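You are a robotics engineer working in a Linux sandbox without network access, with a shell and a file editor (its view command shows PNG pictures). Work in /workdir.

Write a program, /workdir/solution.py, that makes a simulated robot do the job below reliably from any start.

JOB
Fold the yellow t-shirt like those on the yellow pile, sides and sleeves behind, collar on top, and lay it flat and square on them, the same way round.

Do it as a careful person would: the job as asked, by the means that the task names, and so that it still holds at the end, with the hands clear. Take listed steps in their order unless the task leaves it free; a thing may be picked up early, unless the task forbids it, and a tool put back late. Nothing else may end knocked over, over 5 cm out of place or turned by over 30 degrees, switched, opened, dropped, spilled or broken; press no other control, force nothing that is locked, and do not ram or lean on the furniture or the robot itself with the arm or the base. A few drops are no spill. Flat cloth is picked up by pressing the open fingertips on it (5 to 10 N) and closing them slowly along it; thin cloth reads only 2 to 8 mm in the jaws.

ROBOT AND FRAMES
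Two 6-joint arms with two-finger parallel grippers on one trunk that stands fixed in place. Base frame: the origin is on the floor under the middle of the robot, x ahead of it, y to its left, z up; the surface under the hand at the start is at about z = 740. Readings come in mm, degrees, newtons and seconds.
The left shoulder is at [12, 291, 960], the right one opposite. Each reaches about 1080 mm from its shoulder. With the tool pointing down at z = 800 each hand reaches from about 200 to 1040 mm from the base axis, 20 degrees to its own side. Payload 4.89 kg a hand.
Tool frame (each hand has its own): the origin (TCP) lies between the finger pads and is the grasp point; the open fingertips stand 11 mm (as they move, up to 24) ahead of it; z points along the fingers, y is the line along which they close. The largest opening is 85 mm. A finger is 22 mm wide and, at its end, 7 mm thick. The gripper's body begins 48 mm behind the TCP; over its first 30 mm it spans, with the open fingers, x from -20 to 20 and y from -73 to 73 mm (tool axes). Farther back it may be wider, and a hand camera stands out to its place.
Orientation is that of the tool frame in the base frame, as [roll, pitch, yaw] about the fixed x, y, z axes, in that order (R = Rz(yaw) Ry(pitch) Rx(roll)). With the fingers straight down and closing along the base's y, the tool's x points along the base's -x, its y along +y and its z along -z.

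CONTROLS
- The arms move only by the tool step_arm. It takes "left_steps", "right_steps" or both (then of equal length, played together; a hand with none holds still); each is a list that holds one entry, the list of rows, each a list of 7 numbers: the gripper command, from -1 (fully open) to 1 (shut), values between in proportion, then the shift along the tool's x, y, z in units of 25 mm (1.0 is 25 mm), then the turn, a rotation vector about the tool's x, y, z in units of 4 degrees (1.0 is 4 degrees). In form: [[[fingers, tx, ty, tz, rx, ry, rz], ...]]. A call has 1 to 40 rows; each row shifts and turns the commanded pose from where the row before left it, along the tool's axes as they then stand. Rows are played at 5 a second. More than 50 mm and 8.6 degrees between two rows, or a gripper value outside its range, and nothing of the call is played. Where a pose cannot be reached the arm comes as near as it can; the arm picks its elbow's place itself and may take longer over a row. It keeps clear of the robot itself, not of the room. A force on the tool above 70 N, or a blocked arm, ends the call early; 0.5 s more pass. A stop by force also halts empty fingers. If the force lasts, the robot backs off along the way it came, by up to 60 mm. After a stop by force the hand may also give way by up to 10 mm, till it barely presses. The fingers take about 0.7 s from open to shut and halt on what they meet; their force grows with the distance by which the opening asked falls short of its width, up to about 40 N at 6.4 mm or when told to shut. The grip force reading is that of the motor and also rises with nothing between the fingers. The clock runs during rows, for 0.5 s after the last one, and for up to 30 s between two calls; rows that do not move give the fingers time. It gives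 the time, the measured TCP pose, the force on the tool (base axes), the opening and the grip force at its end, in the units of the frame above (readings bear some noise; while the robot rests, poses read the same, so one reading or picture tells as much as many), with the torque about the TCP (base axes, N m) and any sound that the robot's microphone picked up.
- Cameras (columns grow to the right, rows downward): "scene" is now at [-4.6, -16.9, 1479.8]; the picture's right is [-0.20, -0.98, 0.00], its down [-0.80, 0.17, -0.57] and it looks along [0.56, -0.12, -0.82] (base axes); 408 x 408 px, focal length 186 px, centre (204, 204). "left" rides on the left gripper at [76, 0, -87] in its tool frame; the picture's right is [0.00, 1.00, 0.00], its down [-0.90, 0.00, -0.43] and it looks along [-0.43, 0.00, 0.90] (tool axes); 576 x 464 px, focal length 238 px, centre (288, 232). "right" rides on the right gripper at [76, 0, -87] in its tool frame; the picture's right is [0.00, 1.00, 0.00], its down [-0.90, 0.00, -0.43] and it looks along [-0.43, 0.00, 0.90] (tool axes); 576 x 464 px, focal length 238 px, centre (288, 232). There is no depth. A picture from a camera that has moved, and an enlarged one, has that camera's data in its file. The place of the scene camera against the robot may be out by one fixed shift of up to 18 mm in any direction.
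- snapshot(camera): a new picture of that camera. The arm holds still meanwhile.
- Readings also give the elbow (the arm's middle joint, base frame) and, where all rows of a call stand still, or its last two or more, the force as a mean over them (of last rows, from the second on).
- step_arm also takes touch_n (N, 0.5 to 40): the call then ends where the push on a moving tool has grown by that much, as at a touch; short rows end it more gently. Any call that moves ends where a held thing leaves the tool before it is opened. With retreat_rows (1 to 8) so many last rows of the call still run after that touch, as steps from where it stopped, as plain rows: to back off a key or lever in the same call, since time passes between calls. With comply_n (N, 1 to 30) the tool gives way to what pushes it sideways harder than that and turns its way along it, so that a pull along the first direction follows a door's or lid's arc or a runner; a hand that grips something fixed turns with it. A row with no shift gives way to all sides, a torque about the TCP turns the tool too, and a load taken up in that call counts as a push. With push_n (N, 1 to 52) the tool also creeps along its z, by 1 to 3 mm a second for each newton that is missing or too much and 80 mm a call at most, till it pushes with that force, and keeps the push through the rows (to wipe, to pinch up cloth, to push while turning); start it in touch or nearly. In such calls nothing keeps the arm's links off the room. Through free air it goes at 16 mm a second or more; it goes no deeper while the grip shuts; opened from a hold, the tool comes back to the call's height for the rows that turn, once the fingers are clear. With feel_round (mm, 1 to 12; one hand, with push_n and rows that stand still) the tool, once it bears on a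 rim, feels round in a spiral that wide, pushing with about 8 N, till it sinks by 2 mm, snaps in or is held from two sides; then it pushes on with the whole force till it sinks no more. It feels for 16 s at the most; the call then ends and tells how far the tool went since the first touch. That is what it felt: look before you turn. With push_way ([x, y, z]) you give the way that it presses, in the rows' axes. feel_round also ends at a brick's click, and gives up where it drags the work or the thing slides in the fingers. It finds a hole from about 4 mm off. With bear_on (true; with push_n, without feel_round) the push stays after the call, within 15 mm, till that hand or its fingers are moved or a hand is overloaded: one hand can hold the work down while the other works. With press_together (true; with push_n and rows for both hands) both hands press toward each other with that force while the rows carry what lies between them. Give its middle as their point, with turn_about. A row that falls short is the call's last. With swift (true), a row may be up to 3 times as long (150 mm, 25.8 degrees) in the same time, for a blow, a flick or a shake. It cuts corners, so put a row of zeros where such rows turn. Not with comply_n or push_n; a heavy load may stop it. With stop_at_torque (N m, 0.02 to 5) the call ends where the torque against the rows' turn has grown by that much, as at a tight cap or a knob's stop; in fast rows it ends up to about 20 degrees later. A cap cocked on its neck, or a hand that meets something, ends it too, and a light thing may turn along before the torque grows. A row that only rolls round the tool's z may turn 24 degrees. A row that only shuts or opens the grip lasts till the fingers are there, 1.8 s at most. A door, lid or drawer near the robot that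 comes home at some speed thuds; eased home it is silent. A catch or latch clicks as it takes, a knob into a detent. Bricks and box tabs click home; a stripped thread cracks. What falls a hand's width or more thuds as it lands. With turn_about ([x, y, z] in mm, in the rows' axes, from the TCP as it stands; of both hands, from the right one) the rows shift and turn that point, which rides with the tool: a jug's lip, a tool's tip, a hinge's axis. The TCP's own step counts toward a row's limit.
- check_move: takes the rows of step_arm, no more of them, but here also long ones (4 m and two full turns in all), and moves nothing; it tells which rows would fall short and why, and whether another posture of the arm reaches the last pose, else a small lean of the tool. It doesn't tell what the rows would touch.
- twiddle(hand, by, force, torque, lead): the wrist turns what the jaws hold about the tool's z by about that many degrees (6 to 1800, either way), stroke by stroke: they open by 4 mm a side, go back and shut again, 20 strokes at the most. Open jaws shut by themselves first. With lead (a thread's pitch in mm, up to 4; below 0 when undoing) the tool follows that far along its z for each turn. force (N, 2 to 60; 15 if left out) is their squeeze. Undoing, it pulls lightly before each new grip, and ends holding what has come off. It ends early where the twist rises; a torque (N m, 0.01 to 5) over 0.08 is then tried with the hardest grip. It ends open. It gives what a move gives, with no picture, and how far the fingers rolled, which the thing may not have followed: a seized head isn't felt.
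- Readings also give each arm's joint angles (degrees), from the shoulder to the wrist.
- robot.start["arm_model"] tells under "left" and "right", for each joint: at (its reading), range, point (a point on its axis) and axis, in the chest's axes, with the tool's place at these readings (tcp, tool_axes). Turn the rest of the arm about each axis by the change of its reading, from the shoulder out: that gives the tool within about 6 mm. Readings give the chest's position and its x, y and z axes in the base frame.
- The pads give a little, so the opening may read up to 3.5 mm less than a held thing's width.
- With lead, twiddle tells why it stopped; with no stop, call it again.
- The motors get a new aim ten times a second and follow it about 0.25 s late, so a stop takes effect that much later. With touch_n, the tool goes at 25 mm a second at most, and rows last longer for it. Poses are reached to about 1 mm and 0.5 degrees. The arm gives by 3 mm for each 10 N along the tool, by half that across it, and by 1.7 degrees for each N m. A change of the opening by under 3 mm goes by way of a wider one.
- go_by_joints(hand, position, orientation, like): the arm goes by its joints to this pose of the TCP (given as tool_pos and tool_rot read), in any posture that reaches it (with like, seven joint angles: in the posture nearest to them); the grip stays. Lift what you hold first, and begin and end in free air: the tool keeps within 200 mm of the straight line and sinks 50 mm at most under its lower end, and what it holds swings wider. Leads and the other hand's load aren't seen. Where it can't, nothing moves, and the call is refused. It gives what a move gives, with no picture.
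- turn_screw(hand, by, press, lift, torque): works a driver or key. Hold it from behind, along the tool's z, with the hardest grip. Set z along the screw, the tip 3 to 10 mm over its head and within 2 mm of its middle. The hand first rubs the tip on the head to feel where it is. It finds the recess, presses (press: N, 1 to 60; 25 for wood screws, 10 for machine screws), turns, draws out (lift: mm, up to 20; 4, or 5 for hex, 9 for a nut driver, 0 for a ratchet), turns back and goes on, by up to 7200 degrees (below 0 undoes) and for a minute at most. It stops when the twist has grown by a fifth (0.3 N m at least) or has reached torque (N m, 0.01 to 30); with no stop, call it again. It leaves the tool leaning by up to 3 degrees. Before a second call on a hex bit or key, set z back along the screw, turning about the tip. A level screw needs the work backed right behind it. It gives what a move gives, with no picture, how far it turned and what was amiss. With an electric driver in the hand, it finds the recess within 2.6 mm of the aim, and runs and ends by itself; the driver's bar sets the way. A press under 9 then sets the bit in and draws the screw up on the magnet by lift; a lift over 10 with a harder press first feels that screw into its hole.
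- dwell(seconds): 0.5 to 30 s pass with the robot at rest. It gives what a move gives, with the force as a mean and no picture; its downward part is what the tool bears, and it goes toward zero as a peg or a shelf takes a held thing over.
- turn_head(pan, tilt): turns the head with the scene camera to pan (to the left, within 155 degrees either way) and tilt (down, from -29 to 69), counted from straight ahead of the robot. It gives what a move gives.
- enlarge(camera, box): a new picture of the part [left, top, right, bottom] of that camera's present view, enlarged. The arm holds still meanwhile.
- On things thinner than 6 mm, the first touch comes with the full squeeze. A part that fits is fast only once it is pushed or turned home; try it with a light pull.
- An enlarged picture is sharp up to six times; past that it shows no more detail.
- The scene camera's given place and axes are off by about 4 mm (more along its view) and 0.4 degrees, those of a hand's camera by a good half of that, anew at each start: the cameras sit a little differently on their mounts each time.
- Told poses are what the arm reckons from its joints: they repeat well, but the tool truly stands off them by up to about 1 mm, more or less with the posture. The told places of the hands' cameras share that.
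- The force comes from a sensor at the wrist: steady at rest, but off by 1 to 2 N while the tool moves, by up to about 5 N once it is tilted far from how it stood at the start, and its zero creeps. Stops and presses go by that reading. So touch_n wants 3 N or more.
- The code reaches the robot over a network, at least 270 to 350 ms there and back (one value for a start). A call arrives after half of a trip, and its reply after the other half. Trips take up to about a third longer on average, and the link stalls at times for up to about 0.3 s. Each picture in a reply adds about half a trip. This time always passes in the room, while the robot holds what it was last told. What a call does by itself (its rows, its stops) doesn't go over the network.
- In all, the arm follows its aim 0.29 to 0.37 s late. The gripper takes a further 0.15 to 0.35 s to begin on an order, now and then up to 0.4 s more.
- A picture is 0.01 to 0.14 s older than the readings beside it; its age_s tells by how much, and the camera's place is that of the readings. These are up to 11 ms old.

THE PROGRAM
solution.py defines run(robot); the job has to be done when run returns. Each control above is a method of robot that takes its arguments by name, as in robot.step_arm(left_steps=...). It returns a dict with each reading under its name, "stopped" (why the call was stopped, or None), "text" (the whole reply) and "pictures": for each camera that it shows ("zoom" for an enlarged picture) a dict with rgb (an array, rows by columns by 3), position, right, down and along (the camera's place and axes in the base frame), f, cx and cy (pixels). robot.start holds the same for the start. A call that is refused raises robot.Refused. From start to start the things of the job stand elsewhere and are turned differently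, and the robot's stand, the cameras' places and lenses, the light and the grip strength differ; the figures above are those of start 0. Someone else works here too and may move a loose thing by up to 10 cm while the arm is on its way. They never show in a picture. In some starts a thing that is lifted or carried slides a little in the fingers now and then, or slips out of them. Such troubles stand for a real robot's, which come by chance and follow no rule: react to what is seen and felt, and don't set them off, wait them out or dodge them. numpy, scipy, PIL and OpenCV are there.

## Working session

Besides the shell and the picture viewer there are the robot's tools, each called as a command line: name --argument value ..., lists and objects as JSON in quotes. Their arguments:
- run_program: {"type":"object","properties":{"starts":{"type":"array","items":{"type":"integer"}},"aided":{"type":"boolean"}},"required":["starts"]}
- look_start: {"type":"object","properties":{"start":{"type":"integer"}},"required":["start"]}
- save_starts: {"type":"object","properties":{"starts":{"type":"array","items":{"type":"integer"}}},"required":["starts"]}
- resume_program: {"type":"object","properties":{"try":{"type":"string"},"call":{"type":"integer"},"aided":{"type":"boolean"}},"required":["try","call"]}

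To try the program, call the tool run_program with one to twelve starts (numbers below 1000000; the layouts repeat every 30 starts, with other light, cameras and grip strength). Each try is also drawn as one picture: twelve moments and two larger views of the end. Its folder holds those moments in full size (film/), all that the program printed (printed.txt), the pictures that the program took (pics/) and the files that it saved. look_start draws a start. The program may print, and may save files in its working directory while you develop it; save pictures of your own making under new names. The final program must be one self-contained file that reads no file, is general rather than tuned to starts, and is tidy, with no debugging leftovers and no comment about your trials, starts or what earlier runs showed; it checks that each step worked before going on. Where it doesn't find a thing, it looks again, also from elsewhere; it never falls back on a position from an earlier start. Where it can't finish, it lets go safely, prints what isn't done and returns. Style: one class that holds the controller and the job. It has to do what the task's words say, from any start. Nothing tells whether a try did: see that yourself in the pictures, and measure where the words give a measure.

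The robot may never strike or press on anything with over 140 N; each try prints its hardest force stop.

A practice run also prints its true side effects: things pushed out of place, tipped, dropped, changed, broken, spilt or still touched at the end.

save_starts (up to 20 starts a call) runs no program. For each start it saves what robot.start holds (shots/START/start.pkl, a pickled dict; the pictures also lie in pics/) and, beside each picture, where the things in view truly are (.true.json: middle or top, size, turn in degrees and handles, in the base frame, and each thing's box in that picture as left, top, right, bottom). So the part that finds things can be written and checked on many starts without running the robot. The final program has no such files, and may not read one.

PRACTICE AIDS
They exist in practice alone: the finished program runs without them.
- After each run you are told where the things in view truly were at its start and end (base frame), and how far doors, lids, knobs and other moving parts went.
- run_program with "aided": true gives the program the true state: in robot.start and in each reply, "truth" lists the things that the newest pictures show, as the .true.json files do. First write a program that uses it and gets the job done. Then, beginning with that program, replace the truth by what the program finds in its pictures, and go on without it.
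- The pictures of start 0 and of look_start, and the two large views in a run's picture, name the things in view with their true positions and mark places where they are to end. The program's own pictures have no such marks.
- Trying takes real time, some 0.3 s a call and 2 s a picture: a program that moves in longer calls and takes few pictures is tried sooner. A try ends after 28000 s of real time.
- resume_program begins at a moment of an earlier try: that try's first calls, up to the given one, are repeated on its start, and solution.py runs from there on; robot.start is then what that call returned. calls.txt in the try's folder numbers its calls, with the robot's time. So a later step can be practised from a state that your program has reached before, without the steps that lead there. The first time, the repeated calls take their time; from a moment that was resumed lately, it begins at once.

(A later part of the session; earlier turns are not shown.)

View /workdir/dev/ov0.png

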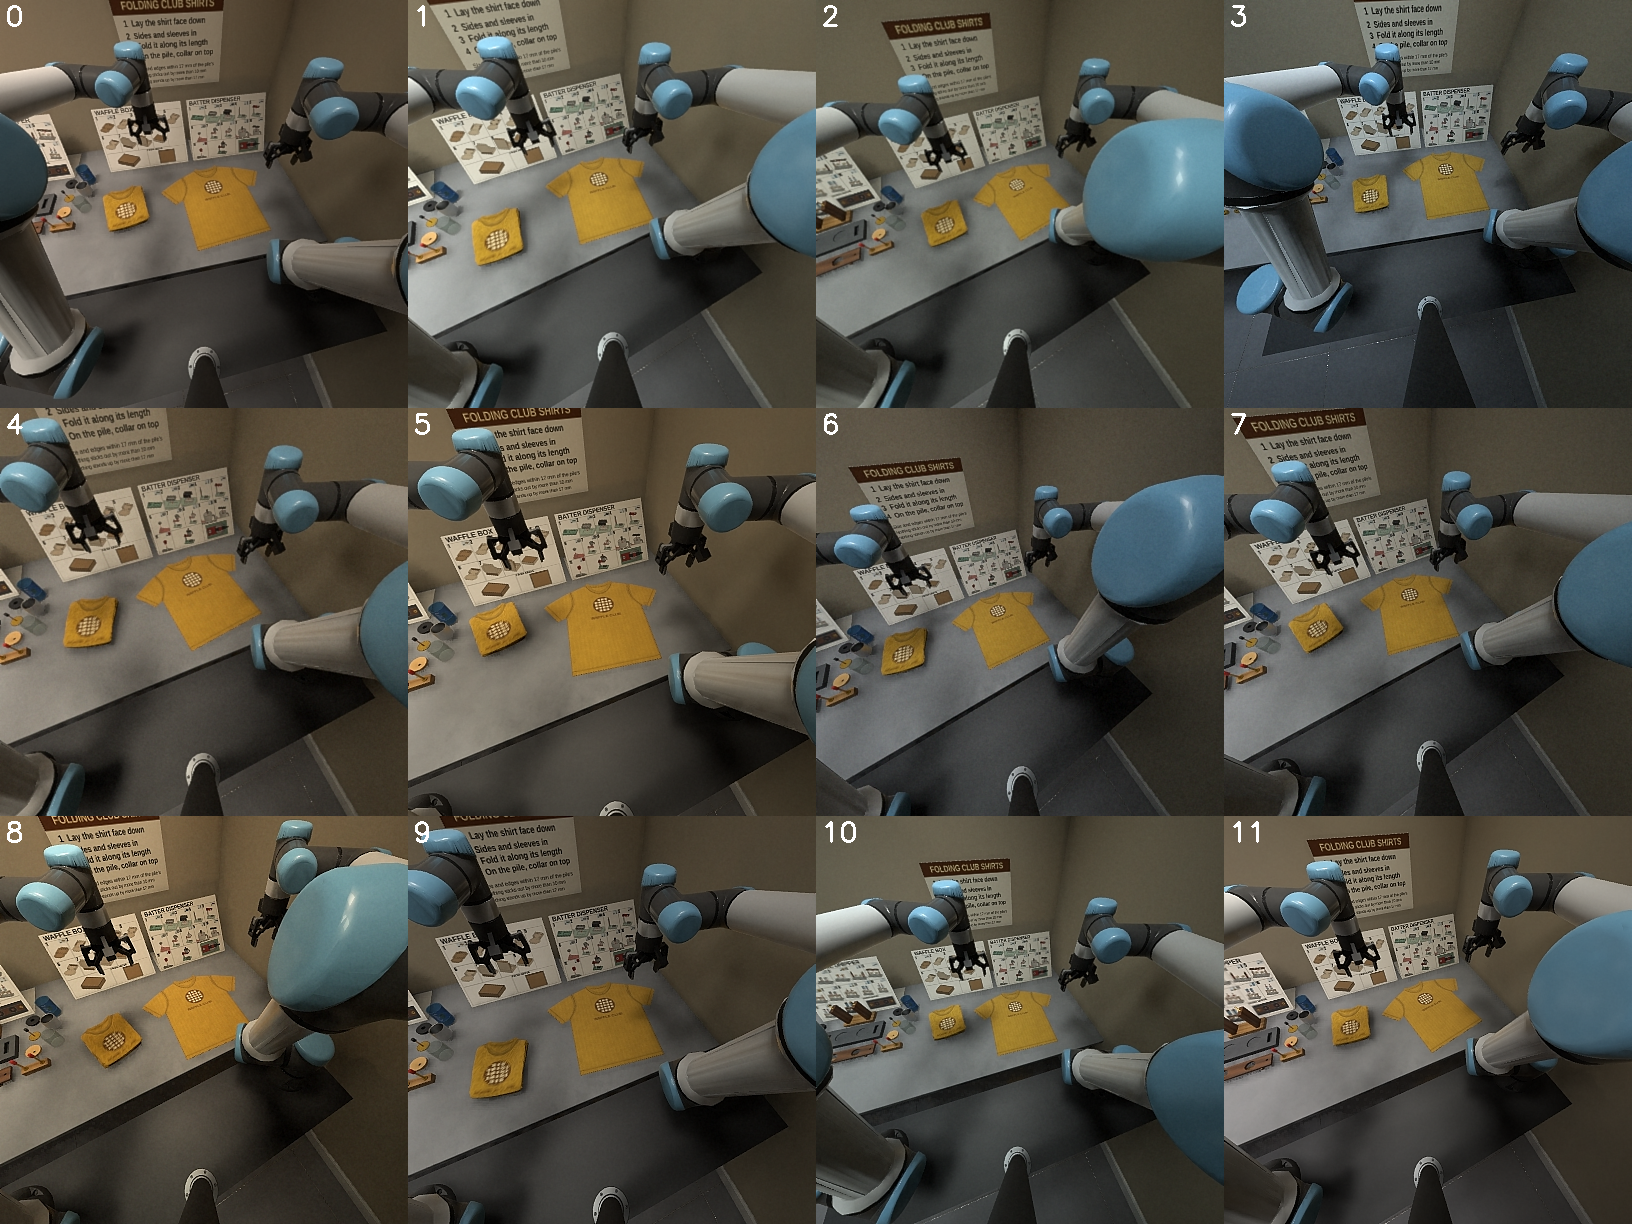

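View /workdir/dev/ov1.png

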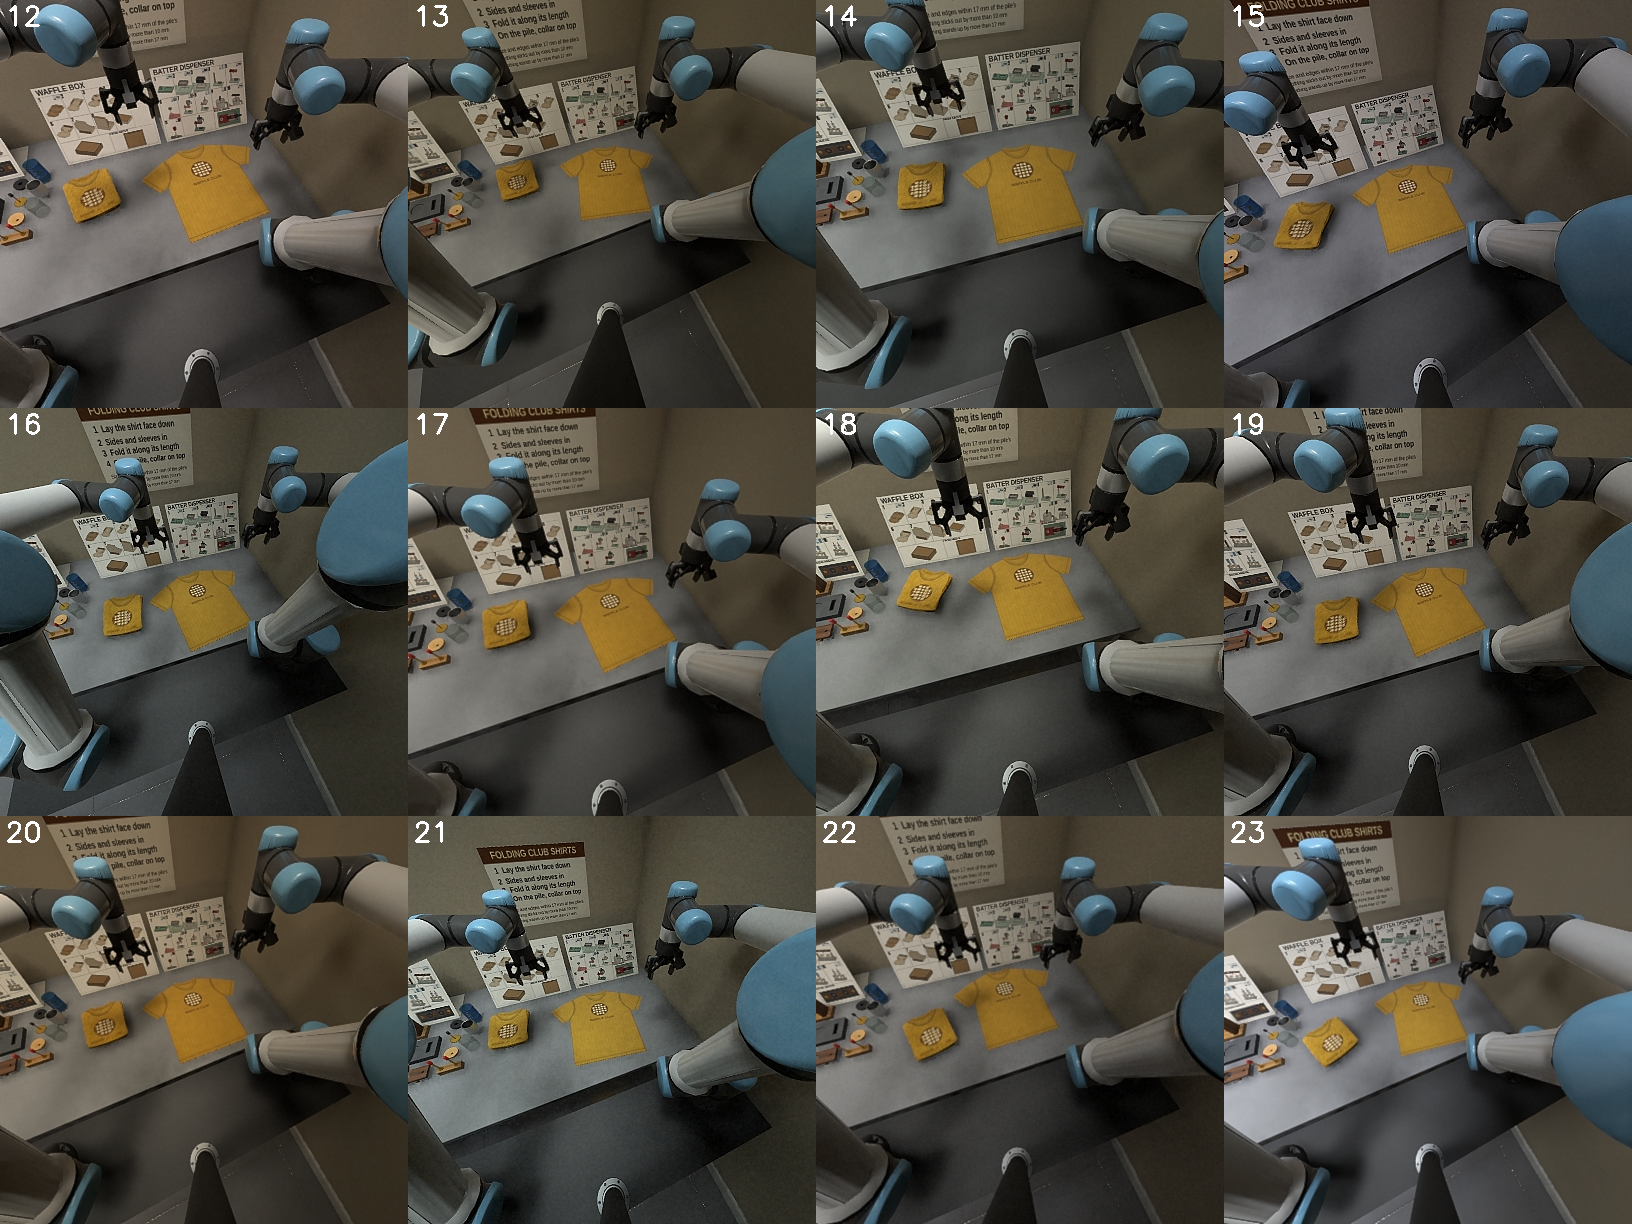

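```bash
cd /workdir; cat > solution.py <<'E'
import numpy as np, time, pickle
from scipy.spatial.transform import Rotation as Rot
def R_of(rpy): return Rot.from_euler('xyz',rpy,degrees=True).as_matrix()
def rows_to(p,R,p1,R1,g,n=None):
    rv=Rot.from_matrix(R.T@R1).as_rotvec()
    if n is None: n=int(max(1,np.ceil(np.linalg.norm(p1-p)/40),np.ceil(np.degrees(np.linalg.norm(rv))/8)))
    rows=[];Rc=R
    for i in range(n):
        d=Rc.T@(p1-p)/n
        rows.append([g,*(d/25),*(np.degrees(rv)/n/4)])
        Rc=Rc@Rot.from_rotvec(rv/n).as_matrix()
    return rows
def run(robot):
    s=robot.start
    def go(h,p1,R1,g=-1):
        nonlocal s
        t=time.time()
        rows=rows_to(np.array(s[h+'_tool_pos']),R_of(s[h+'_tool_rot']),np.array(p1,float),R1,g)
        s=robot.step_arm(**{h+'_steps':[[list(map(float,r)) for r in rows]]})
        print(s['text'], list(s.get('pictures',{}).keys()), time.time()-t)
    D=R_of([180,0,180])
    def tilt(a): return Rot.from_euler('y',a,degrees=True).as_matrix()@D
    go('left',[560,237,900],tilt(25))
    r=robot.snapshot(camera='left'); print(r['text'])
    r=robot.enlarge(camera='left',box=[140,60,440,300]); print(r['text'])
    r=robot.enlarge(camera='scene',box=[100,0,230,100]); print(r['text'])
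    r=robot.enlarge(camera='scene',box=[85,170,165,250]); print(r['text'])
    r=robot.enlarge(camera='scene',box=[150,140,290,270]); print(r['text'])
    go('left',[400,237,810],tilt(-35))
    r=robot.snapshot(camera='left')
    go('left',[400,237,900],tilt(0))
    Z=Rot.from_euler('z',90,degrees=True).as_matrix()
    go('left',[520,60,900],Z@tilt(0))
    go('left',[520,90,800],Z@tilt(-35))
    r=robot.snapshot(camera='left')
    go('left',[520,60,1000],Z@tilt(0))
    go('right',[530,-190,1000],tilt(25))
    r=robot.snapshot(camera='right')
    r=robot.turn_head(pan=0,tilt=10); print(r['text'])
    r=robot.snapshot(camera='scene')
    r=robot.enlarge(camera='scene',box=[150,150,280,280]); print(r['text'])
E
```

```text
(no output)
```

run_program --starts '[0]' --aided true

```text
start 0: the program ran to its end; ended at 24 s after 18 calls; force stops 0; side effects: none; picture: runs/004_start0/film.png
truly, at the start (base frame, mm): yellow t-shirt middle [506.0, -191.0, 742.0], its own corners (two of the hem, then the upper outer ends) [[261.0, -46.0, 742.0], [290.0, -377.0, 742.0], [642.0, -433.0, 743.0], [598.0, 70.0, 743.0]], the middle of its top edge [708.0, -174.0, 742.0], 100% lying open; leaflet middle [882.0, 120.0, 873.0], turned -90.0 degrees; folded yellow t-shirt middle [529.0, 237.0, 771.0], turned -79.0 degrees; folded yellow t-shirt middle [539.0, 249.0, 750.0], turned -82.0 degrees; grounds cup middle [657.0, 428.0, 774.0], turned -90.0 degrees; water tank middle [743.0, 428.0, 787.0], turned -90.0 degrees; coffee flask middle [570.0, 428.0, 776.0], turned -90.0 degrees
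truly, at the end (base frame, mm): yellow t-shirt middle [506.0, -191.0, 742.0], its own corners (two of the hem, then the upper outer ends) [[261.0, -46.0, 742.0], [290.0, -377.0, 742.0], [642.0, -433.0, 743.0], [598.0, 70.0, 743.0]], the middle of its top edge [708.0, -174.0, 742.0], 100% lying open; folded yellow t-shirt middle [529.0, 237.0, 771.0], turned -79.0 degrees; folded yellow t-shirt middle [539.0, 249.0, 750.0], turned -82.0 degrees; leaflet middle [882.0, 120.0, 873.0], turned -90.0 degrees; leaflet middle [882.0, -330.0, 873.0], turned -90.0 degrees; coffee flask middle [570.0, 428.0, 776.0], turned -90.0 degrees
1, 1.0, 0.0001], [0.0001, -0.0001, 1.0]]
head pan, tilt: [-11.7, 55.0] [] 1.1474547386169434
time_s: 17.9
left_tool_pos: [519.1, 59.7, 999.7]
left_tool_rot: [-179.7, 0.3, -90.1]
left_force: [-0.2, 0.1, -0.5]
left_ft_torque: [-0.01, -0.02, -0.01]
left_gripper_width: 85.2
left_finger_force: 0.0
left_joint angles: [25.0, 13.4, 0.0, 96.2, 109.8, 90.4, 115.0]
left_elbow: [146.0, 372.2, 1373.0]
right_tool_pos: [413.5, -378.1, 1016.2]
right_tool_rot: [179.9, 0.1, -180.0]
right_force: [-0.2, 0.0, 0.4]
right_ft_torque: [0.0, -0.04, 0.01]
right_gripper_width: 85.2
right_finger_force: 0.1
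right_joint angles: [-15.5, -20.6, 0.0, 125.4, 104.8, 89.9, -15.4]
right_elbow: [-82.0, -372.8, 1357.9]
left joints allow a turn about the tool's z of: [290.0, -60.0]
chest position: [-0.2, -0.0, 960.1]
chest axes: [[1.0, 0.0001, 0.0], [-0.0001, 1.0, 0.0], [0.0, 0.0, 1.0]]
head pan, tilt: [-11.7, 55.0] [] 1.128438949584961
time_s: 20.2
left_tool_pos: [519.3, 59.7, 999.7]
left_tool_rot: [-179.7, 0.3, -90.0]
left_force: [0.1, 0.2, -0.5]
left_ft_torque: [-0.03, 0.02, 0.0]
left_gripper_width: 85.2
left_finger_force: 0.0
left_joint angles: [25.0, 13.4, 0.0, 96.2, 109.8, 90.4, 115.0]
left_elbow: [147.0, 372.1, 1373.0]
right_tool_pos: [529.8, -189.9, 999.6]
right_tool_rot: [-179.7, -25.0, 180.0]
right_force: [-0.3, -0.6, -0.2]
right_ft_torque: [0.05, 0.01, -0.01]
right_gripper_width: 85.2
right_finger_force: 0.1
right_joint angles: [9.5, 18.2, 0.0, 87.0, 80.5, 86.3, 8.5]
right_elbow: [190.0, -391.1, 1364.0]
right joints allow a turn about the tool's z of: [160.0, -180.0]
chest position: [0.0, 0.1, 960.1]
chest axes: [[1.0, 0.0002, -0.0001], [-0.0002, 1.0, -0.0001], [0.0001, 0.0001, 1.0]]
head pan, tilt: [-11.7, 55.0] [] 1.3426237106323242
time_s: 22.4
left_tool_pos: [519.1, 59.5, 999.7]
left_tool_rot: [-179.7, 0.3, -90.0]
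left_force: [-0.3, 0.3, 0.0]
left_ft_torque: [-0.04, -0.03, 0.0]
left_gripper_width: 85.2
left_finger_force: 0.0
left_joint angles: [25.0, 13.5, 0.0, 96.2, 109.8, 90.4, 115.0]
left_elbow: [147.0, 372.1, 1373.0]
right_tool_pos: [529.7, -190.2, 999.6]
right_tool_rot: [-179.9, -25.0, -180.0]
right_force: [-0.6, -0.6, -0.4]
right_ft_torque: [0.08, 0.0, -0.03]
right_gripper_width: 85.2
right_finger_force: 0.1
right_joint angles: [9.4, 18.2, 0.0, 87.0, 80.5, 86.2, 8.5]
right_elbow: [190.0, -391.1, 1364.0]
chest position: [-0.2, -0.0, 960.1]
chest axes: [[1.0, 0.0, 0.0], [0.0, 1.0, 0.0], [0.0, 0.0, 1.0]]
head pan, tilt: [-0.1, 10.0]
3.14 times; it has an f, cx and cy of its own
```

```bash
cd /workdir; ls -R runs/004_start0; cat runs/004_start0/calls.txt; head -40 runs/004_start0/printed.txt
```

```text
runs/004_start0:
calls.txt
film
film.png
pics
printed.txt
solution.py

runs/004_start0/film:
00_0s.png
01_0s.png
02_7s.png
03_7s.png
04_13s.png
05_13s.png
06_20s.png
07_20s.png
08_23s.png
09_23s.png
10_24s.png
11_24s.png

runs/004_start0/pics:
000_left.json
000_left.png
000_right.json
000_right.png
000_scene.json
000_scene.png
002_left.json
002_left.png
003_zoom.json
003_zoom.png
004_zoom.json
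004_zoom.png
005_zoom.json
005_zoom.png
006_zoom.json
006_zoom.png
009_left.json
009_left.png
014_left.json
014_left.png
018_right.json
018_right.png
020_scene.json
020_scene.png
021_zoom.json
021_zoom.png
1 2.1 s step_arm
2 2.4 s snapshot
3 2.9 s enlarge
4 3.4 s enlarge
5 3.8 s enlarge
6 4.3 s enlarge
7 7.3 s step_arm
8 7.6 s snapshot
9 9.8 s step_arm
10 13.2 s step_arm
11 15.3 s step_arm
12 15.6 s snapshot
13 17.9 s step_arm
14 20.2 s step_arm
15 20.5 s snapshot
16 22.4 s turn_head
17 22.8 s snapshot
18 23.2 s enlarge
time_s: 2.1
left_tool_pos: [559.8, 237.4, 900.3]
left_tool_rot: [-180.0, -25.1, 180.0]
left_force: [2.0, -2.2, -1.0]
left_ft_torque: [0.33, 0.34, -0.13]
left_gripper_width: 85.2
left_finger_force: 0.1
left_joint angles: [4.6, 24.8, 0.0, 93.2, 93.0, 88.0, 4.2]
left_elbow: [236.8, 399.0, 1346.0]
right_tool_pos: [413.5, -378.1, 1016.1]
right_tool_rot: [179.9, 0.1, -180.0]
right_force: [-0.2, 0.1, 0.0]
right_ft_torque: [-0.01, -0.03, 0.0]
right_gripper_width: 85.2
right_finger_force: 0.1
right_joint angles: [-15.5, -20.6, 0.0, 125.4, 104.8, 89.9, -15.4]
right_elbow: [-82.0, -372.8, 1357.9]
left joints allow a turn about the tool's z of: [180.0, -170.0]
chest position: [-0.2, 0.1, 960.1]
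chest axes: [[1.0, 0.0001, 0.0], [-0.0001, 1.0, -0.0001], [0.0, 0.0001, 1.0]]
head pan, tilt: [-11.7, 55.0] [] 1.1426074504852295
taken
1.92 times; it has an f, cx and cy of its own
3.14 times; it has an f, cx and cy of its own
5.10 times; it has an f, cx and cy of its own
2.91 times; it has an f, cx and cy of its own
time_s: 7.3
left_tool_pos: [400.4, 236.0, 810.1]
left_tool_rot: [-179.9, 35.0, 180.0]
left_force: [-1.7, 2.6, 1.3]
left_ft_torque: [-0.32, -0.11, -0.22]
left_gripper_width: 85.2
left_finger_force: 0.1
left_joint angles: [12.9, 25.8, 0.0, 158.6, 218.7, 97.3, 10.6]
left_elbow: [238.9, 372.0, 1343.1]
right_tool_pos: [413.4, -378.2, 1016.2]
right_tool_rot: [179.9, 0.1, 179.9]
right_force: [-0.2, 0.3, 0.3]
right_ft_torque: [-0.03, -0.03, -0.02]
right_gripper_width: 85.2
```

View /workdir/runs/004_start0/film.png

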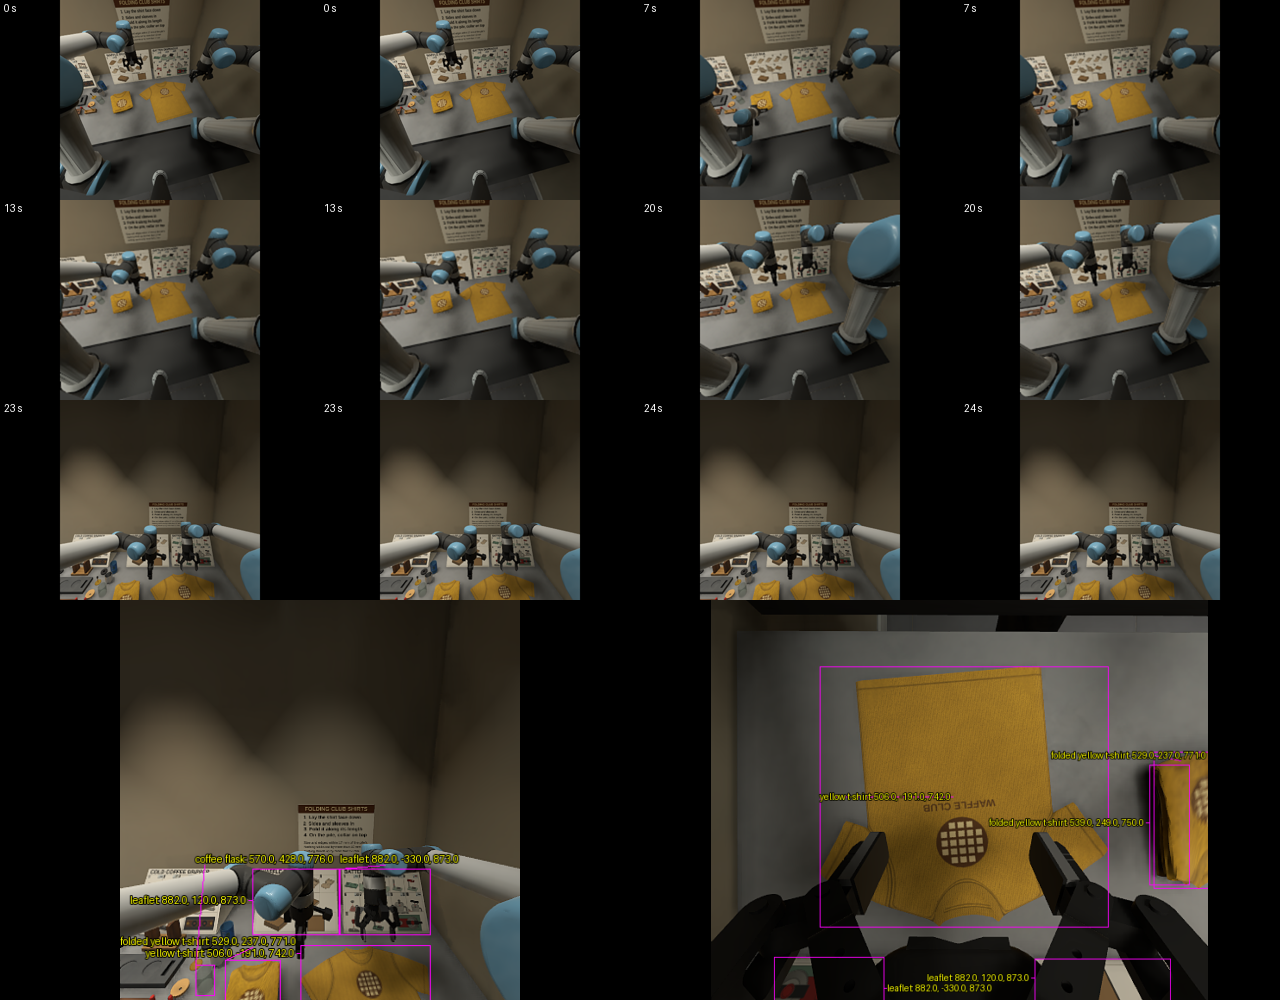

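```bash
cd /workdir; cat > dev/mont.py <<'E'
import sys, cv2, numpy as np
def mont(files,out,cols=3,w=576):
    ims=[]
    for f in files:
        im=cv2.imread(f); s=w/im.shape[1]
        im=cv2.resize(im,None,fx=s,fy=s,interpolation=cv2.INTER_AREA)
        cv2.putText(im,f.split('/')[-1],(4,16),0,0.5,(255,255,255),1)
        ims.append(im)
    rows=[]
    for i in range(0,len(ims),cols):
        g=ims[i:i+cols]; h=max(x.shape[0] for x in g)
        g=[cv2.copyMakeBorder(x,0,h-x.shape[0],0,0,0) for x in g]
        while len(g)<cols: g.append(np.zeros_like(g[0]))
        rows.append(np.hstack(g))
    cv2.imwrite(out,np.vstack(rows))
if __name__=='__main__':
    mont(sys.argv[3:],'/workdir/dev/m.png',int(sys.argv[1]),int(sys.argv[2]))
E
P=runs/004_start0/pics; python3 dev/mont.py 3 576 $P/002_left.png $P/003_zoom.png $P/004_zoom.png $P/005_zoom.png $P/006_zoom.png $P/009_left.png $P/014_left.png $P/018_right.png $P/021_zoom.png; python3 -c "
import cv2
for f in ['003','004','005','006']: print(cv2.imread('$P/'+f+'_zoom.png').shape)"; cat $P/004_zoom.json
```

```text
(464, 576, 3)
(408, 408, 3)
(408, 408, 3)
(408, 408, 3)
{"position": [-4.6, -16.9, 1479.8], "right": [-0.2027, -0.9792, 0.0], "down": [-0.8025, 0.1661, -0.5731], "along": [0.5612, -0.1162, -0.8195], "f": 585.0, "cx": 326.4, "cy": 640.2, "age_s": 0.123}
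```

View /workdir/dev/m.png

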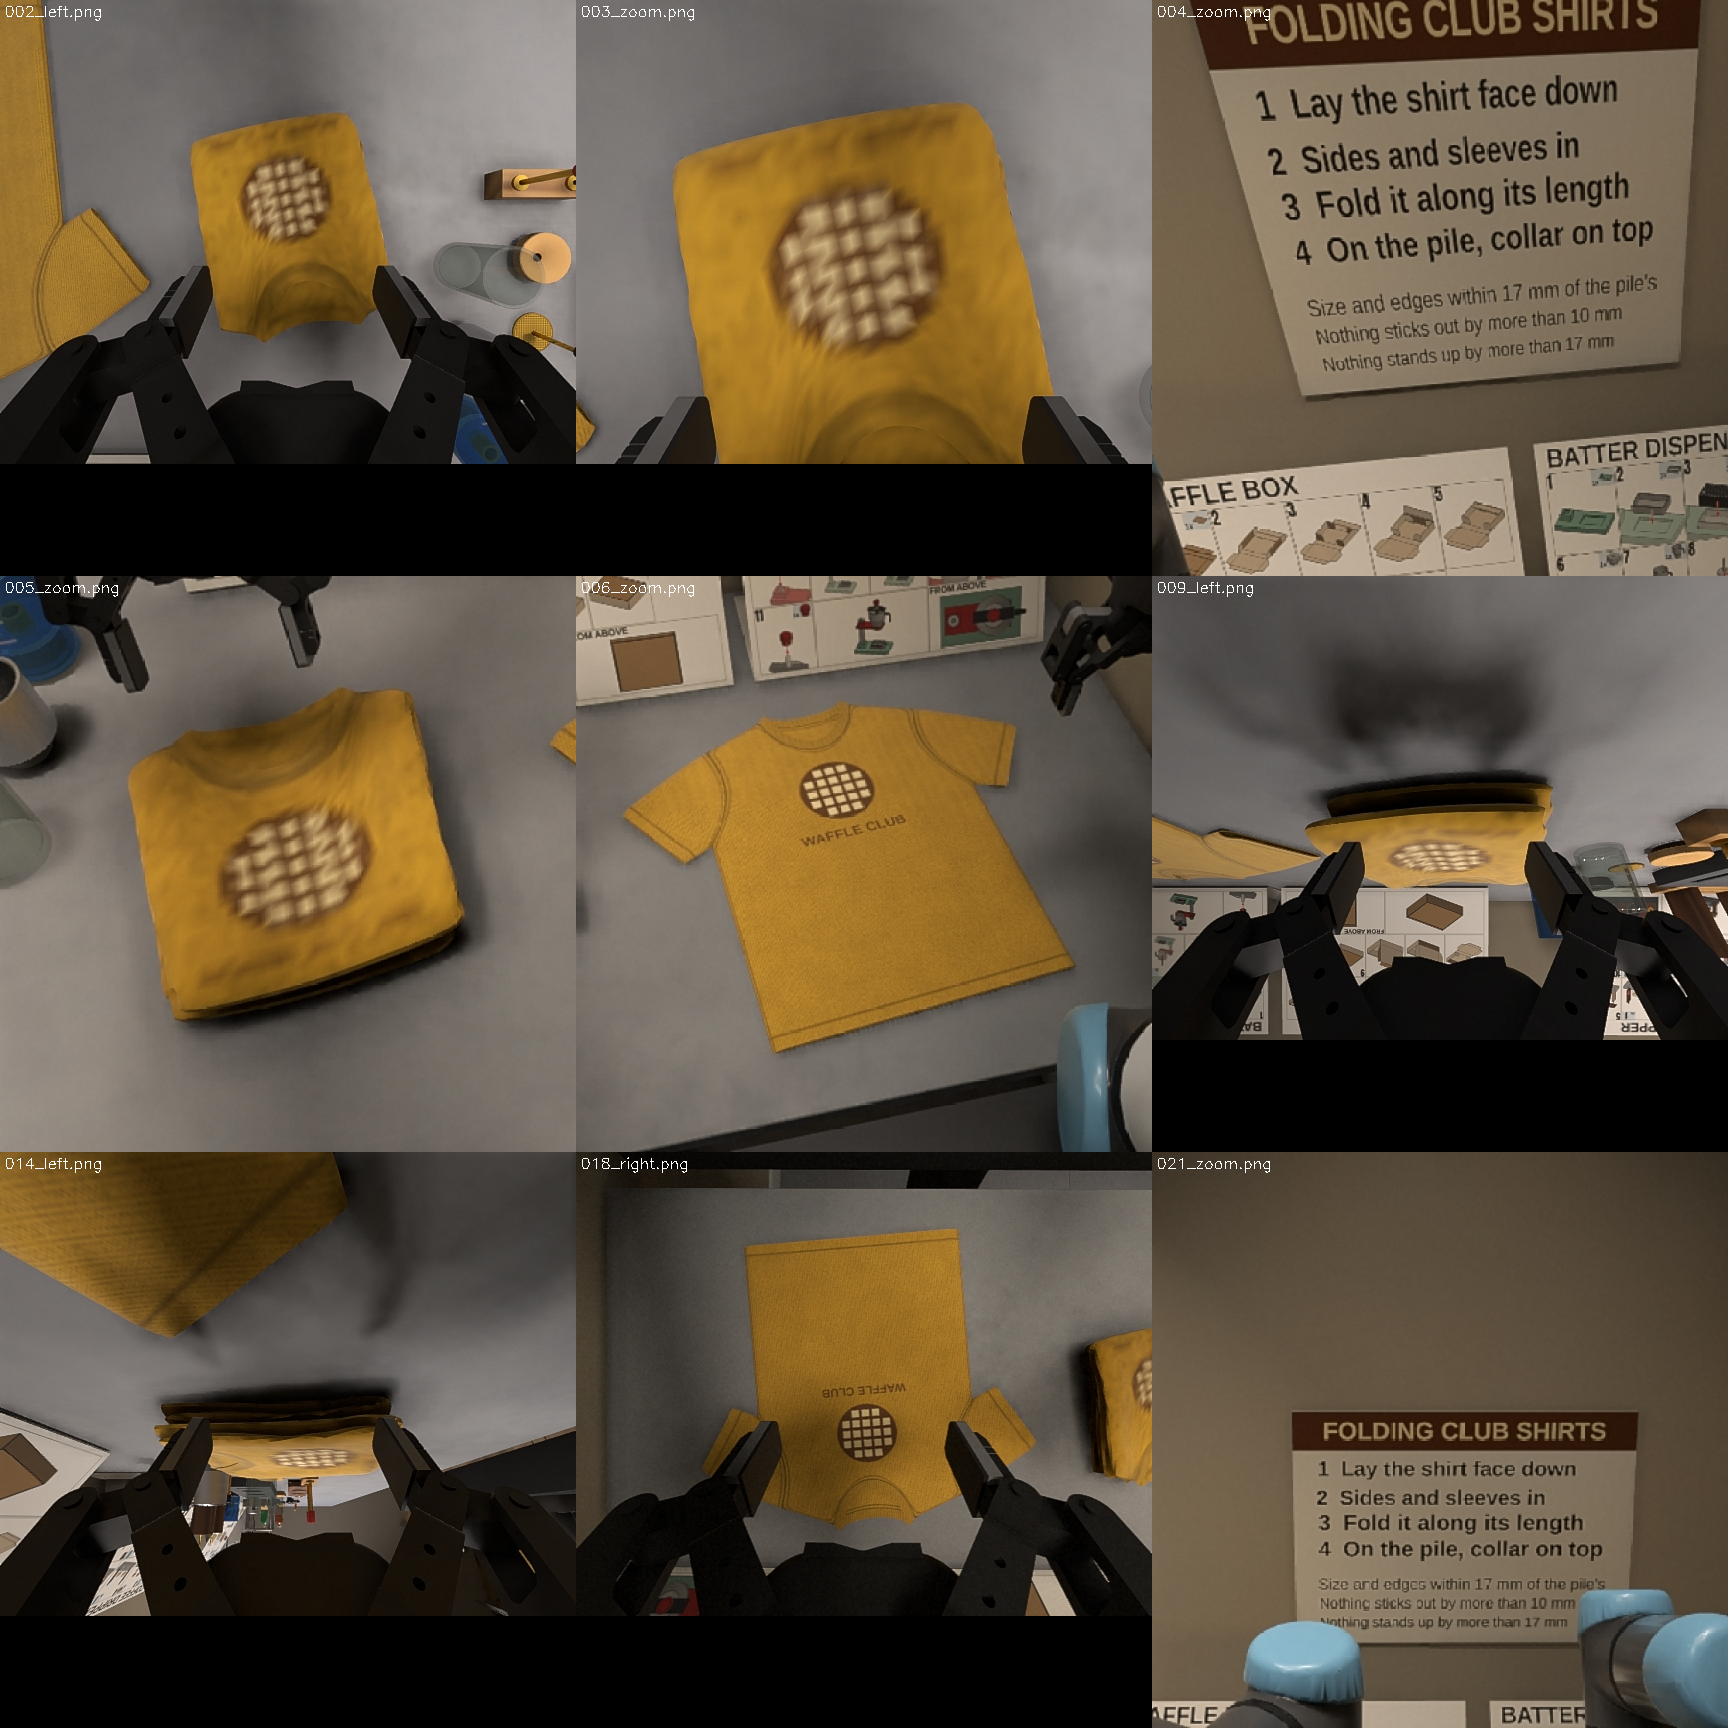

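```bash
cd /workdir
cat > dev/lib.py <<'E'
import numpy as np, time, pickle, cv2
from scipy.spatial.transform import Rotation as Rot
np.set_printoptions(precision=1,suppress=True,linewidth=160)
TABLE=740.
UP=np.array([0,0,1.])
def R_of(rpy): return Rot.from_euler('xyz',rpy,degrees=True).as_matrix()
def rot(axis,deg):
    a=np.array(axis,float); return Rot.from_rotvec(a/np.linalg.norm(a)*np.radians(deg)).as_matrix()
def down(xdir):
    x=np.array([xdir[0],xdir[1],0.]); x/=np.linalg.norm(x); z=-UP
    return np.column_stack([x,np.cross(z,x),z])
def gcmd(w): return float(np.clip(1-2*w/85.,-1,1))
def tip(w): return 11+13*np.sqrt(max(0,1-(w/85.)**2))
class Bot:
    def __init__(s,robot):
        s.r=robot; s.s=robot.start; s.w={'left':85.,'right':85.}; s.truth=robot.start.get('truth')
    def upd(s,r):
        if 'left_tool_pos' in r: s.s=r
        if r.get('truth'): s.truth=r['truth']
        return r
    def pose(s,h): return np.array(s.s[h+'_tool_pos'],float),R_of(s.s[h+'_tool_rot'])
    def rep(s,tag=''):
        r=s.s
        print(tag,'t',r['time_s'],'STOP '+str(r['stopped']) if r['stopped'] else '',*[f"| {h[0]} {r[h+'_tool_pos']} F{r[h+'_force']} w{r[h+'_gripper_width']} g{r[h+'_finger_force']}" for h in ('left','right')])
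        extra=[l for l in r['text'].split('\n') if not l.startswith(('time_s','left_','right_','chest','head','left joints','right joints'))]
        if extra: print('    ',extra)
    def rows(s,h,path):
        p,R=s.pose(h); out=[]
        for p1,R1,w in path:
            out.append([gcmd(w),*map(float,R.T@(p1-p)/25),*map(float,np.degrees(Rot.from_matrix(R.T@R1).as_rotvec())/4)])
            p,R=p1,R1
        return out
    def play(s,paths,tag='',**kw):
        rows={h:s.rows(h,p) for h,p in paths.items()}
        n=len(next(iter(rows.values())))
        for i in range(0,n,40):
            r=s.upd(s.r.step_arm(**{h+'_steps':[v[i:i+40]] for h,v in rows.items()},**kw))
            s.rep(tag)
            if r['stopped']: break
        for h,p in paths.items(): s.w[h]=p[-1][2]
        return r
    def via(s,keys,step=40,turn=8,hold=0,tag='',**kw):
        """keys: list of {hand:(p,R[,w])}"""
        hands=list(keys[0]); cur={h:(*s.pose(h),s.w[h]) for h in hands}; paths={h:[] for h in hands}
        for k in keys:
            n=1; rv={}
            for h in hands:
                rv[h]=Rot.from_matrix(cur[h][1].T@k[h][1]).as_rotvec()
                n=max(n,np.linalg.norm(k[h][0]-cur[h][0])/step,np.degrees(np.linalg.norm(rv[h]))/turn)
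            n=int(np.ceil(n-1e-6))
            for h in hands:
                p,R,w=cur[h]; w1=k[h][2] if len(k[h])>2 else w
                for i in range(1,n+1):
                    paths[h].append((p+(np.array(k[h][0])-p)*i/n,R@Rot.from_rotvec(rv[h]*i/n).as_matrix(),w+(w1-w)*i/n))
                cur[h]=paths[h][-1]
        for h in hands: paths[h]+=[paths[h][-1]]*hold
        return s.play(paths,tag,**kw)
    def grip(s,hands,w,n=1,hold=0,tag='grip',**kw):
        paths={}
        for h in hands:
            p,R=s.pose(h); paths[h]=[(p,R,s.w[h]+(w-s.w[h])*min(1,(i+1)/n)) for i in range(n+hold)]
        return s.play(paths,tag,**kw)
    def snap(s,c): return s.upd(s.r.snapshot(camera=c))['pictures'][c]
    def zoom(s,c,box): return s.upd(s.r.enlarge(camera=c,box=[int(b) for b in box]))['pictures']['zoom']
    def scene(s,pt,half=260):
        c=s.r.start['pictures']['scene']; d=np.array(pt)-c['position']; z=d@c['along']
        u=c['cx']+c['f']*(d@c['right'])/z; v=c['cy']+c['f']*(d@c['down'])/z; r=c['f']*half/z
        return s.zoom('scene',[max(0,u-r),max(0,v-r),min(408,u+r),min(408,v+r)])
    def shirt(s):
        t=[t for t in s.truth if t['name']=='yellow t-shirt'][0]
        c=np.array(t['own_corners'],float); o=(c[0]+c[1])/2; a=np.array(t['neck'])-o; a[2]=0; a/=np.linalg.norm(a); o[2]=TABLE
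        return o,a,np.cross(UP,a)
    def tell(s):
        for t in s.truth:
            if t['name']=='yellow t-shirt': print('   truth',{k:t[k] for k in t if k not in('box','name')})
E
cat > dev/mk.sh <<'E'
#!/bin/bash
cd /workdir; cat dev/lib.py "$@" > solution.py; python3 -m py_compile solution.py
E
chmod +x dev/mk.sh
cat > dev/e1.py <<'E'
def run(robot):
    b=Bot(robot); o,a,l=b.shirt(); H=('left','right')
    W=40
    P={'left':o+a*405+l*92,'right':o+a*22+l*92}
    R={'left':down(-a),'right':down(-a)}
    b.via([{h:(P[h]+UP*200,R[h],W) for h in H},{h:(P[h]+UP*(tip(W)+12),R[h],W) for h in H}],hold=1,tag='above')
    b.snap('left'); b.snap('right')
    b.grip(H,W,n=8,push_n=7,tag='press')
    b.grip(H,0,n=10,hold=2,push_n=7,tag='close')
    b.snap('left'); b.snap('right')
    cur={h:b.pose(h)[0] for h in H}
    b.via([{h:(cur[h]+UP*40,R[h]) for h in H}],step=15,tag='lift')
    b.snap('left'); b.snap('right'); b.scene(o+a*220,330)
    b.via([{h:(P[h]+UP*120-l*30,R[h]) for h in H},{h:(P[h]+UP*200-l*110,R[h]) for h in H}],step=20,hold=2,tag='lift')
    b.snap('left'); b.snap('right'); b.scene(o+a*220,330); b.tell()
    b.via([{h:(P[h]+UP*150-l*80,R[h]) for h in H},{h:(P[h]+UP*90-l*30,R[h]) for h in H}],step=20,hold=2,tag='lower')
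    b.snap('left'); b.snap('right'); b.scene(o+a*220,330); b.tell()
    R2={h:rot(a,-45)@R[h] for h in H}
    b.via([{h:(P[h]+UP*40+l*30,R2[h]) for h in H}],step=20,hold=2,tag='lower')
    b.snap('left'); b.snap('right'); b.scene(o+a*220,330); b.tell()
    b.grip(H,25,n=3,hold=2)
    b.via([{h:(P[h]+UP*80+l*70,R2[h]) for h in H},{h:(P[h]+UP*250+l*70,R[h],85) for h in H}],step=30,tag='away')
    b.via([{'left':(np.array([500,250,1050.]),down([-1,0]),85),'right':(o+a*300+UP*250,rot([0,1,0],25)@down([-1,0]),85)}])
    b.snap('right'); b.scene(o+a*220,330); b.tell()
E
dev/mk.sh dev/e1.py
```

```text
(no output)
```

run_program --starts '[0]' --aided true

```text
start 0: the program ran to its end; ended at 38 s after 28 calls; force stops 0; side effects: none; picture: runs/005_start0/film.png
truly, at the start (base frame, mm): yellow t-shirt middle [506.0, -191.0, 742.0], its own corners (two of the hem, then the upper outer ends) [[261.0, -46.0, 742.0], [290.0, -377.0, 742.0], [642.0, -433.0, 743.0], [598.0, 70.0, 743.0]], the middle of its top edge [708.0, -174.0, 742.0], 100% lying open; leaflet middle [882.0, 120.0, 873.0], turned -90.0 degrees; folded yellow t-shirt middle [529.0, 237.0, 771.0], turned -79.0 degrees; folded yellow t-shirt middle [539.0, 249.0, 750.0], turned -82.0 degrees; grounds cup middle [657.0, 428.0, 774.0], turned -90.0 degrees; water tank middle [743.0, 428.0, 787.0], turned -90.0 degrees; coffee flask middle [570.0, 428.0, 776.0], turned -90.0 degrees
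truly, at the end (base frame, mm): yellow t-shirt middle [506.0, -185.0, 745.0], its own corners (two of the hem, then the upper outer ends) [[272.0, -131.0, 742.0], [286.0, -340.0, 742.0], [638.0, -398.0, 742.0], [606.0, -176.0, 741.0]], the middle of its top edge [702.0, -139.0, 742.0], 79% lying open; folded yellow t-shirt middle [529.0, 237.0, 771.0], turned -79.0 degrees; folded yellow t-shirt middle [539.0, 249.0, 750.0], turned -82.0 degrees; drip needle middle [480.0, 477.0, 792.0], turned 90.0 degrees; coffee flask middle [570.0, 428.0, 776.0], turned -90.0 degrees; grounds cup middle [657.0, 428.0, 774.0], turned -90.0 degrees; leaflet middle [882.0, -330.0, 873.0], turned -90.0 degrees; drip needle middle [480.0, 533.0, 792.0], turned 90.0 degrees; water tank middle [743.0, 428.0, 787.0], turned -90.0 degrees; cork funnel middle [560.0, 515.0, 748.0], turned 90.0 degrees; mesh filter middle [647.0, 515.0, 770.0], turned 90.0 degrees
.2, -118.0, 774.5] F[-0.2, 0.1, 0.6] w40.0 g0.1
press t 7.2  | l [671.8, -84.9, 764.7] F[-1.1, 1.5, 6.6] w40.4 g0.4 | r [289.0, -118.0, 764.8] F[-1.2, -1.5, 6.8] w40.0 g0.2
close t 11.5  | l [671.5, -85.2, 766.5] F[-0.3, -1.2, 7.1] w3.2 g39.2 | r [290.0, -118.1, 766.3] F[-0.5, -0.4, 4.6] w3.6 g30.9
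lift t 14.1  | l [671.3, -85.3, 802.8] F[-0.2, 0.1, -0.6] w3.2 g39.6 | r [289.6, -118.2, 803.1] F[0.1, 0.0, -0.6] w3.6 g31.0
lift t 19.2  | l [680.4, -193.5, 939.9] F[-0.7, 0.2, 0.0] w3.2 g39.5 | r [298.7, -227.2, 939.9] F[-0.1, 0.3, -0.2] w3.6 g31.0
   truth {'centre': [510.0, -241.0, 823.0], 'corners': [[286.0, -342.0, 742.0], [628.0, -406.0, 743.0], [724.0, -197.0, 897.0], [275.0, -217.0, 886.0]], 'top_z': 930.0, 'own_corners': [[275.0, -223.0, 863.0], [286.0, -342.0, 742.0], [638.0, -398.0, 742.0], [623.0, -186.0, 772.0]], 'lies_open': 0.44, 'neck': [709.0, -206.0, 843.0]}
lower t 23.4  | l [673.7, -115.0, 830.1] F[0.0, 0.3, 0.1] w3.2 g39.5 | r [292.7, -148.1, 830.4] F[-0.2, -0.2, -0.1] w3.6 g30.4
   truth {'centre': [507.0, -197.0, 758.0], 'corners': [[270.0, -139.0, 788.0], [286.0, -341.0, 742.0], [638.0, -398.0, 742.0], [718.0, -117.0, 788.0]], 'top_z': 820.0, 'own_corners': [[269.0, -148.0, 754.0], [286.0, -341.0, 742.0], [638.0, -398.0, 742.0], [606.0, -176.0, 741.0]], 'lies_open': 0.66, 'neck': [704.0, -140.0, 742.0]}
lower t 27.4  | l [668.4, -54.8, 779.6] F[1.4, 2.0, 1.6] w3.2 g40.5 | r [286.9, -88.2, 779.6] F[-4.7, 1.5, 4.1] w3.2 g30.0
   truth {'centre': [506.0, -186.0, 747.0], 'corners': [[268.0, -98.0, 742.0], [286.0, -341.0, 742.0], [638.0, -398.0, 742.0], [693.0, -65.0, 768.0]], 'top_z': 776.0, 'own_corners': [[271.0, -133.0, 742.0], [286.0, -341.0, 742.0], [638.0, -398.0, 742.0], [606.0, -176.0, 741.0]], 'lies_open': 0.77, 'neck': [704.0, -139.0, 742.0]}
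grip t 31.6  | l [668.4, -54.8, 779.8] F[1.4, 1.8, 1.8] w25.2 g0.2 | r [287.0, -88.2, 779.6] F[-4.8, 1.7, 4.7] w25.2 g0.1
away t 34.2  | l [664.3, -14.4, 989.7] F[-0.3, 0.3, -0.3] w85.2 g0.0 | r [283.4, -48.1, 989.8] F[-0.6, -0.1, -0.4] w85.2 g0.1
 t 37.0  | l [500.2, 250.3, 1049.8] F[-0.2, -0.1, -0.1] w85.2 g0.1 | r [574.0, -185.3, 990.0] F[-0.4, 0.2, 0.0] w85.2 g0.0
   truth {'centre': [506.0, -185.0, 745.0], 'corners': [[271.0, -87.0, 762.0], [286.0, -340.0, 742.0], [638.0, -398.0, 742.0], [685.0, -58.0, 763.0]], 'top_z': 767.0, 'own_corners': [[272.0, -131.0, 742.0], [286.0, -340.0, 742.0], [638.0, -398.0, 742.0], [606.0, -176.0, 741.0]], 'lies_open': 0.79, 'neck': [702.0, -139.0, 742.0]}
```

```bash
cd /workdir; python3 dev/mont.py 4 430 $(ls runs/005_start0/pics/*.png | grep -v /000_)
```

```text
(no output)
```

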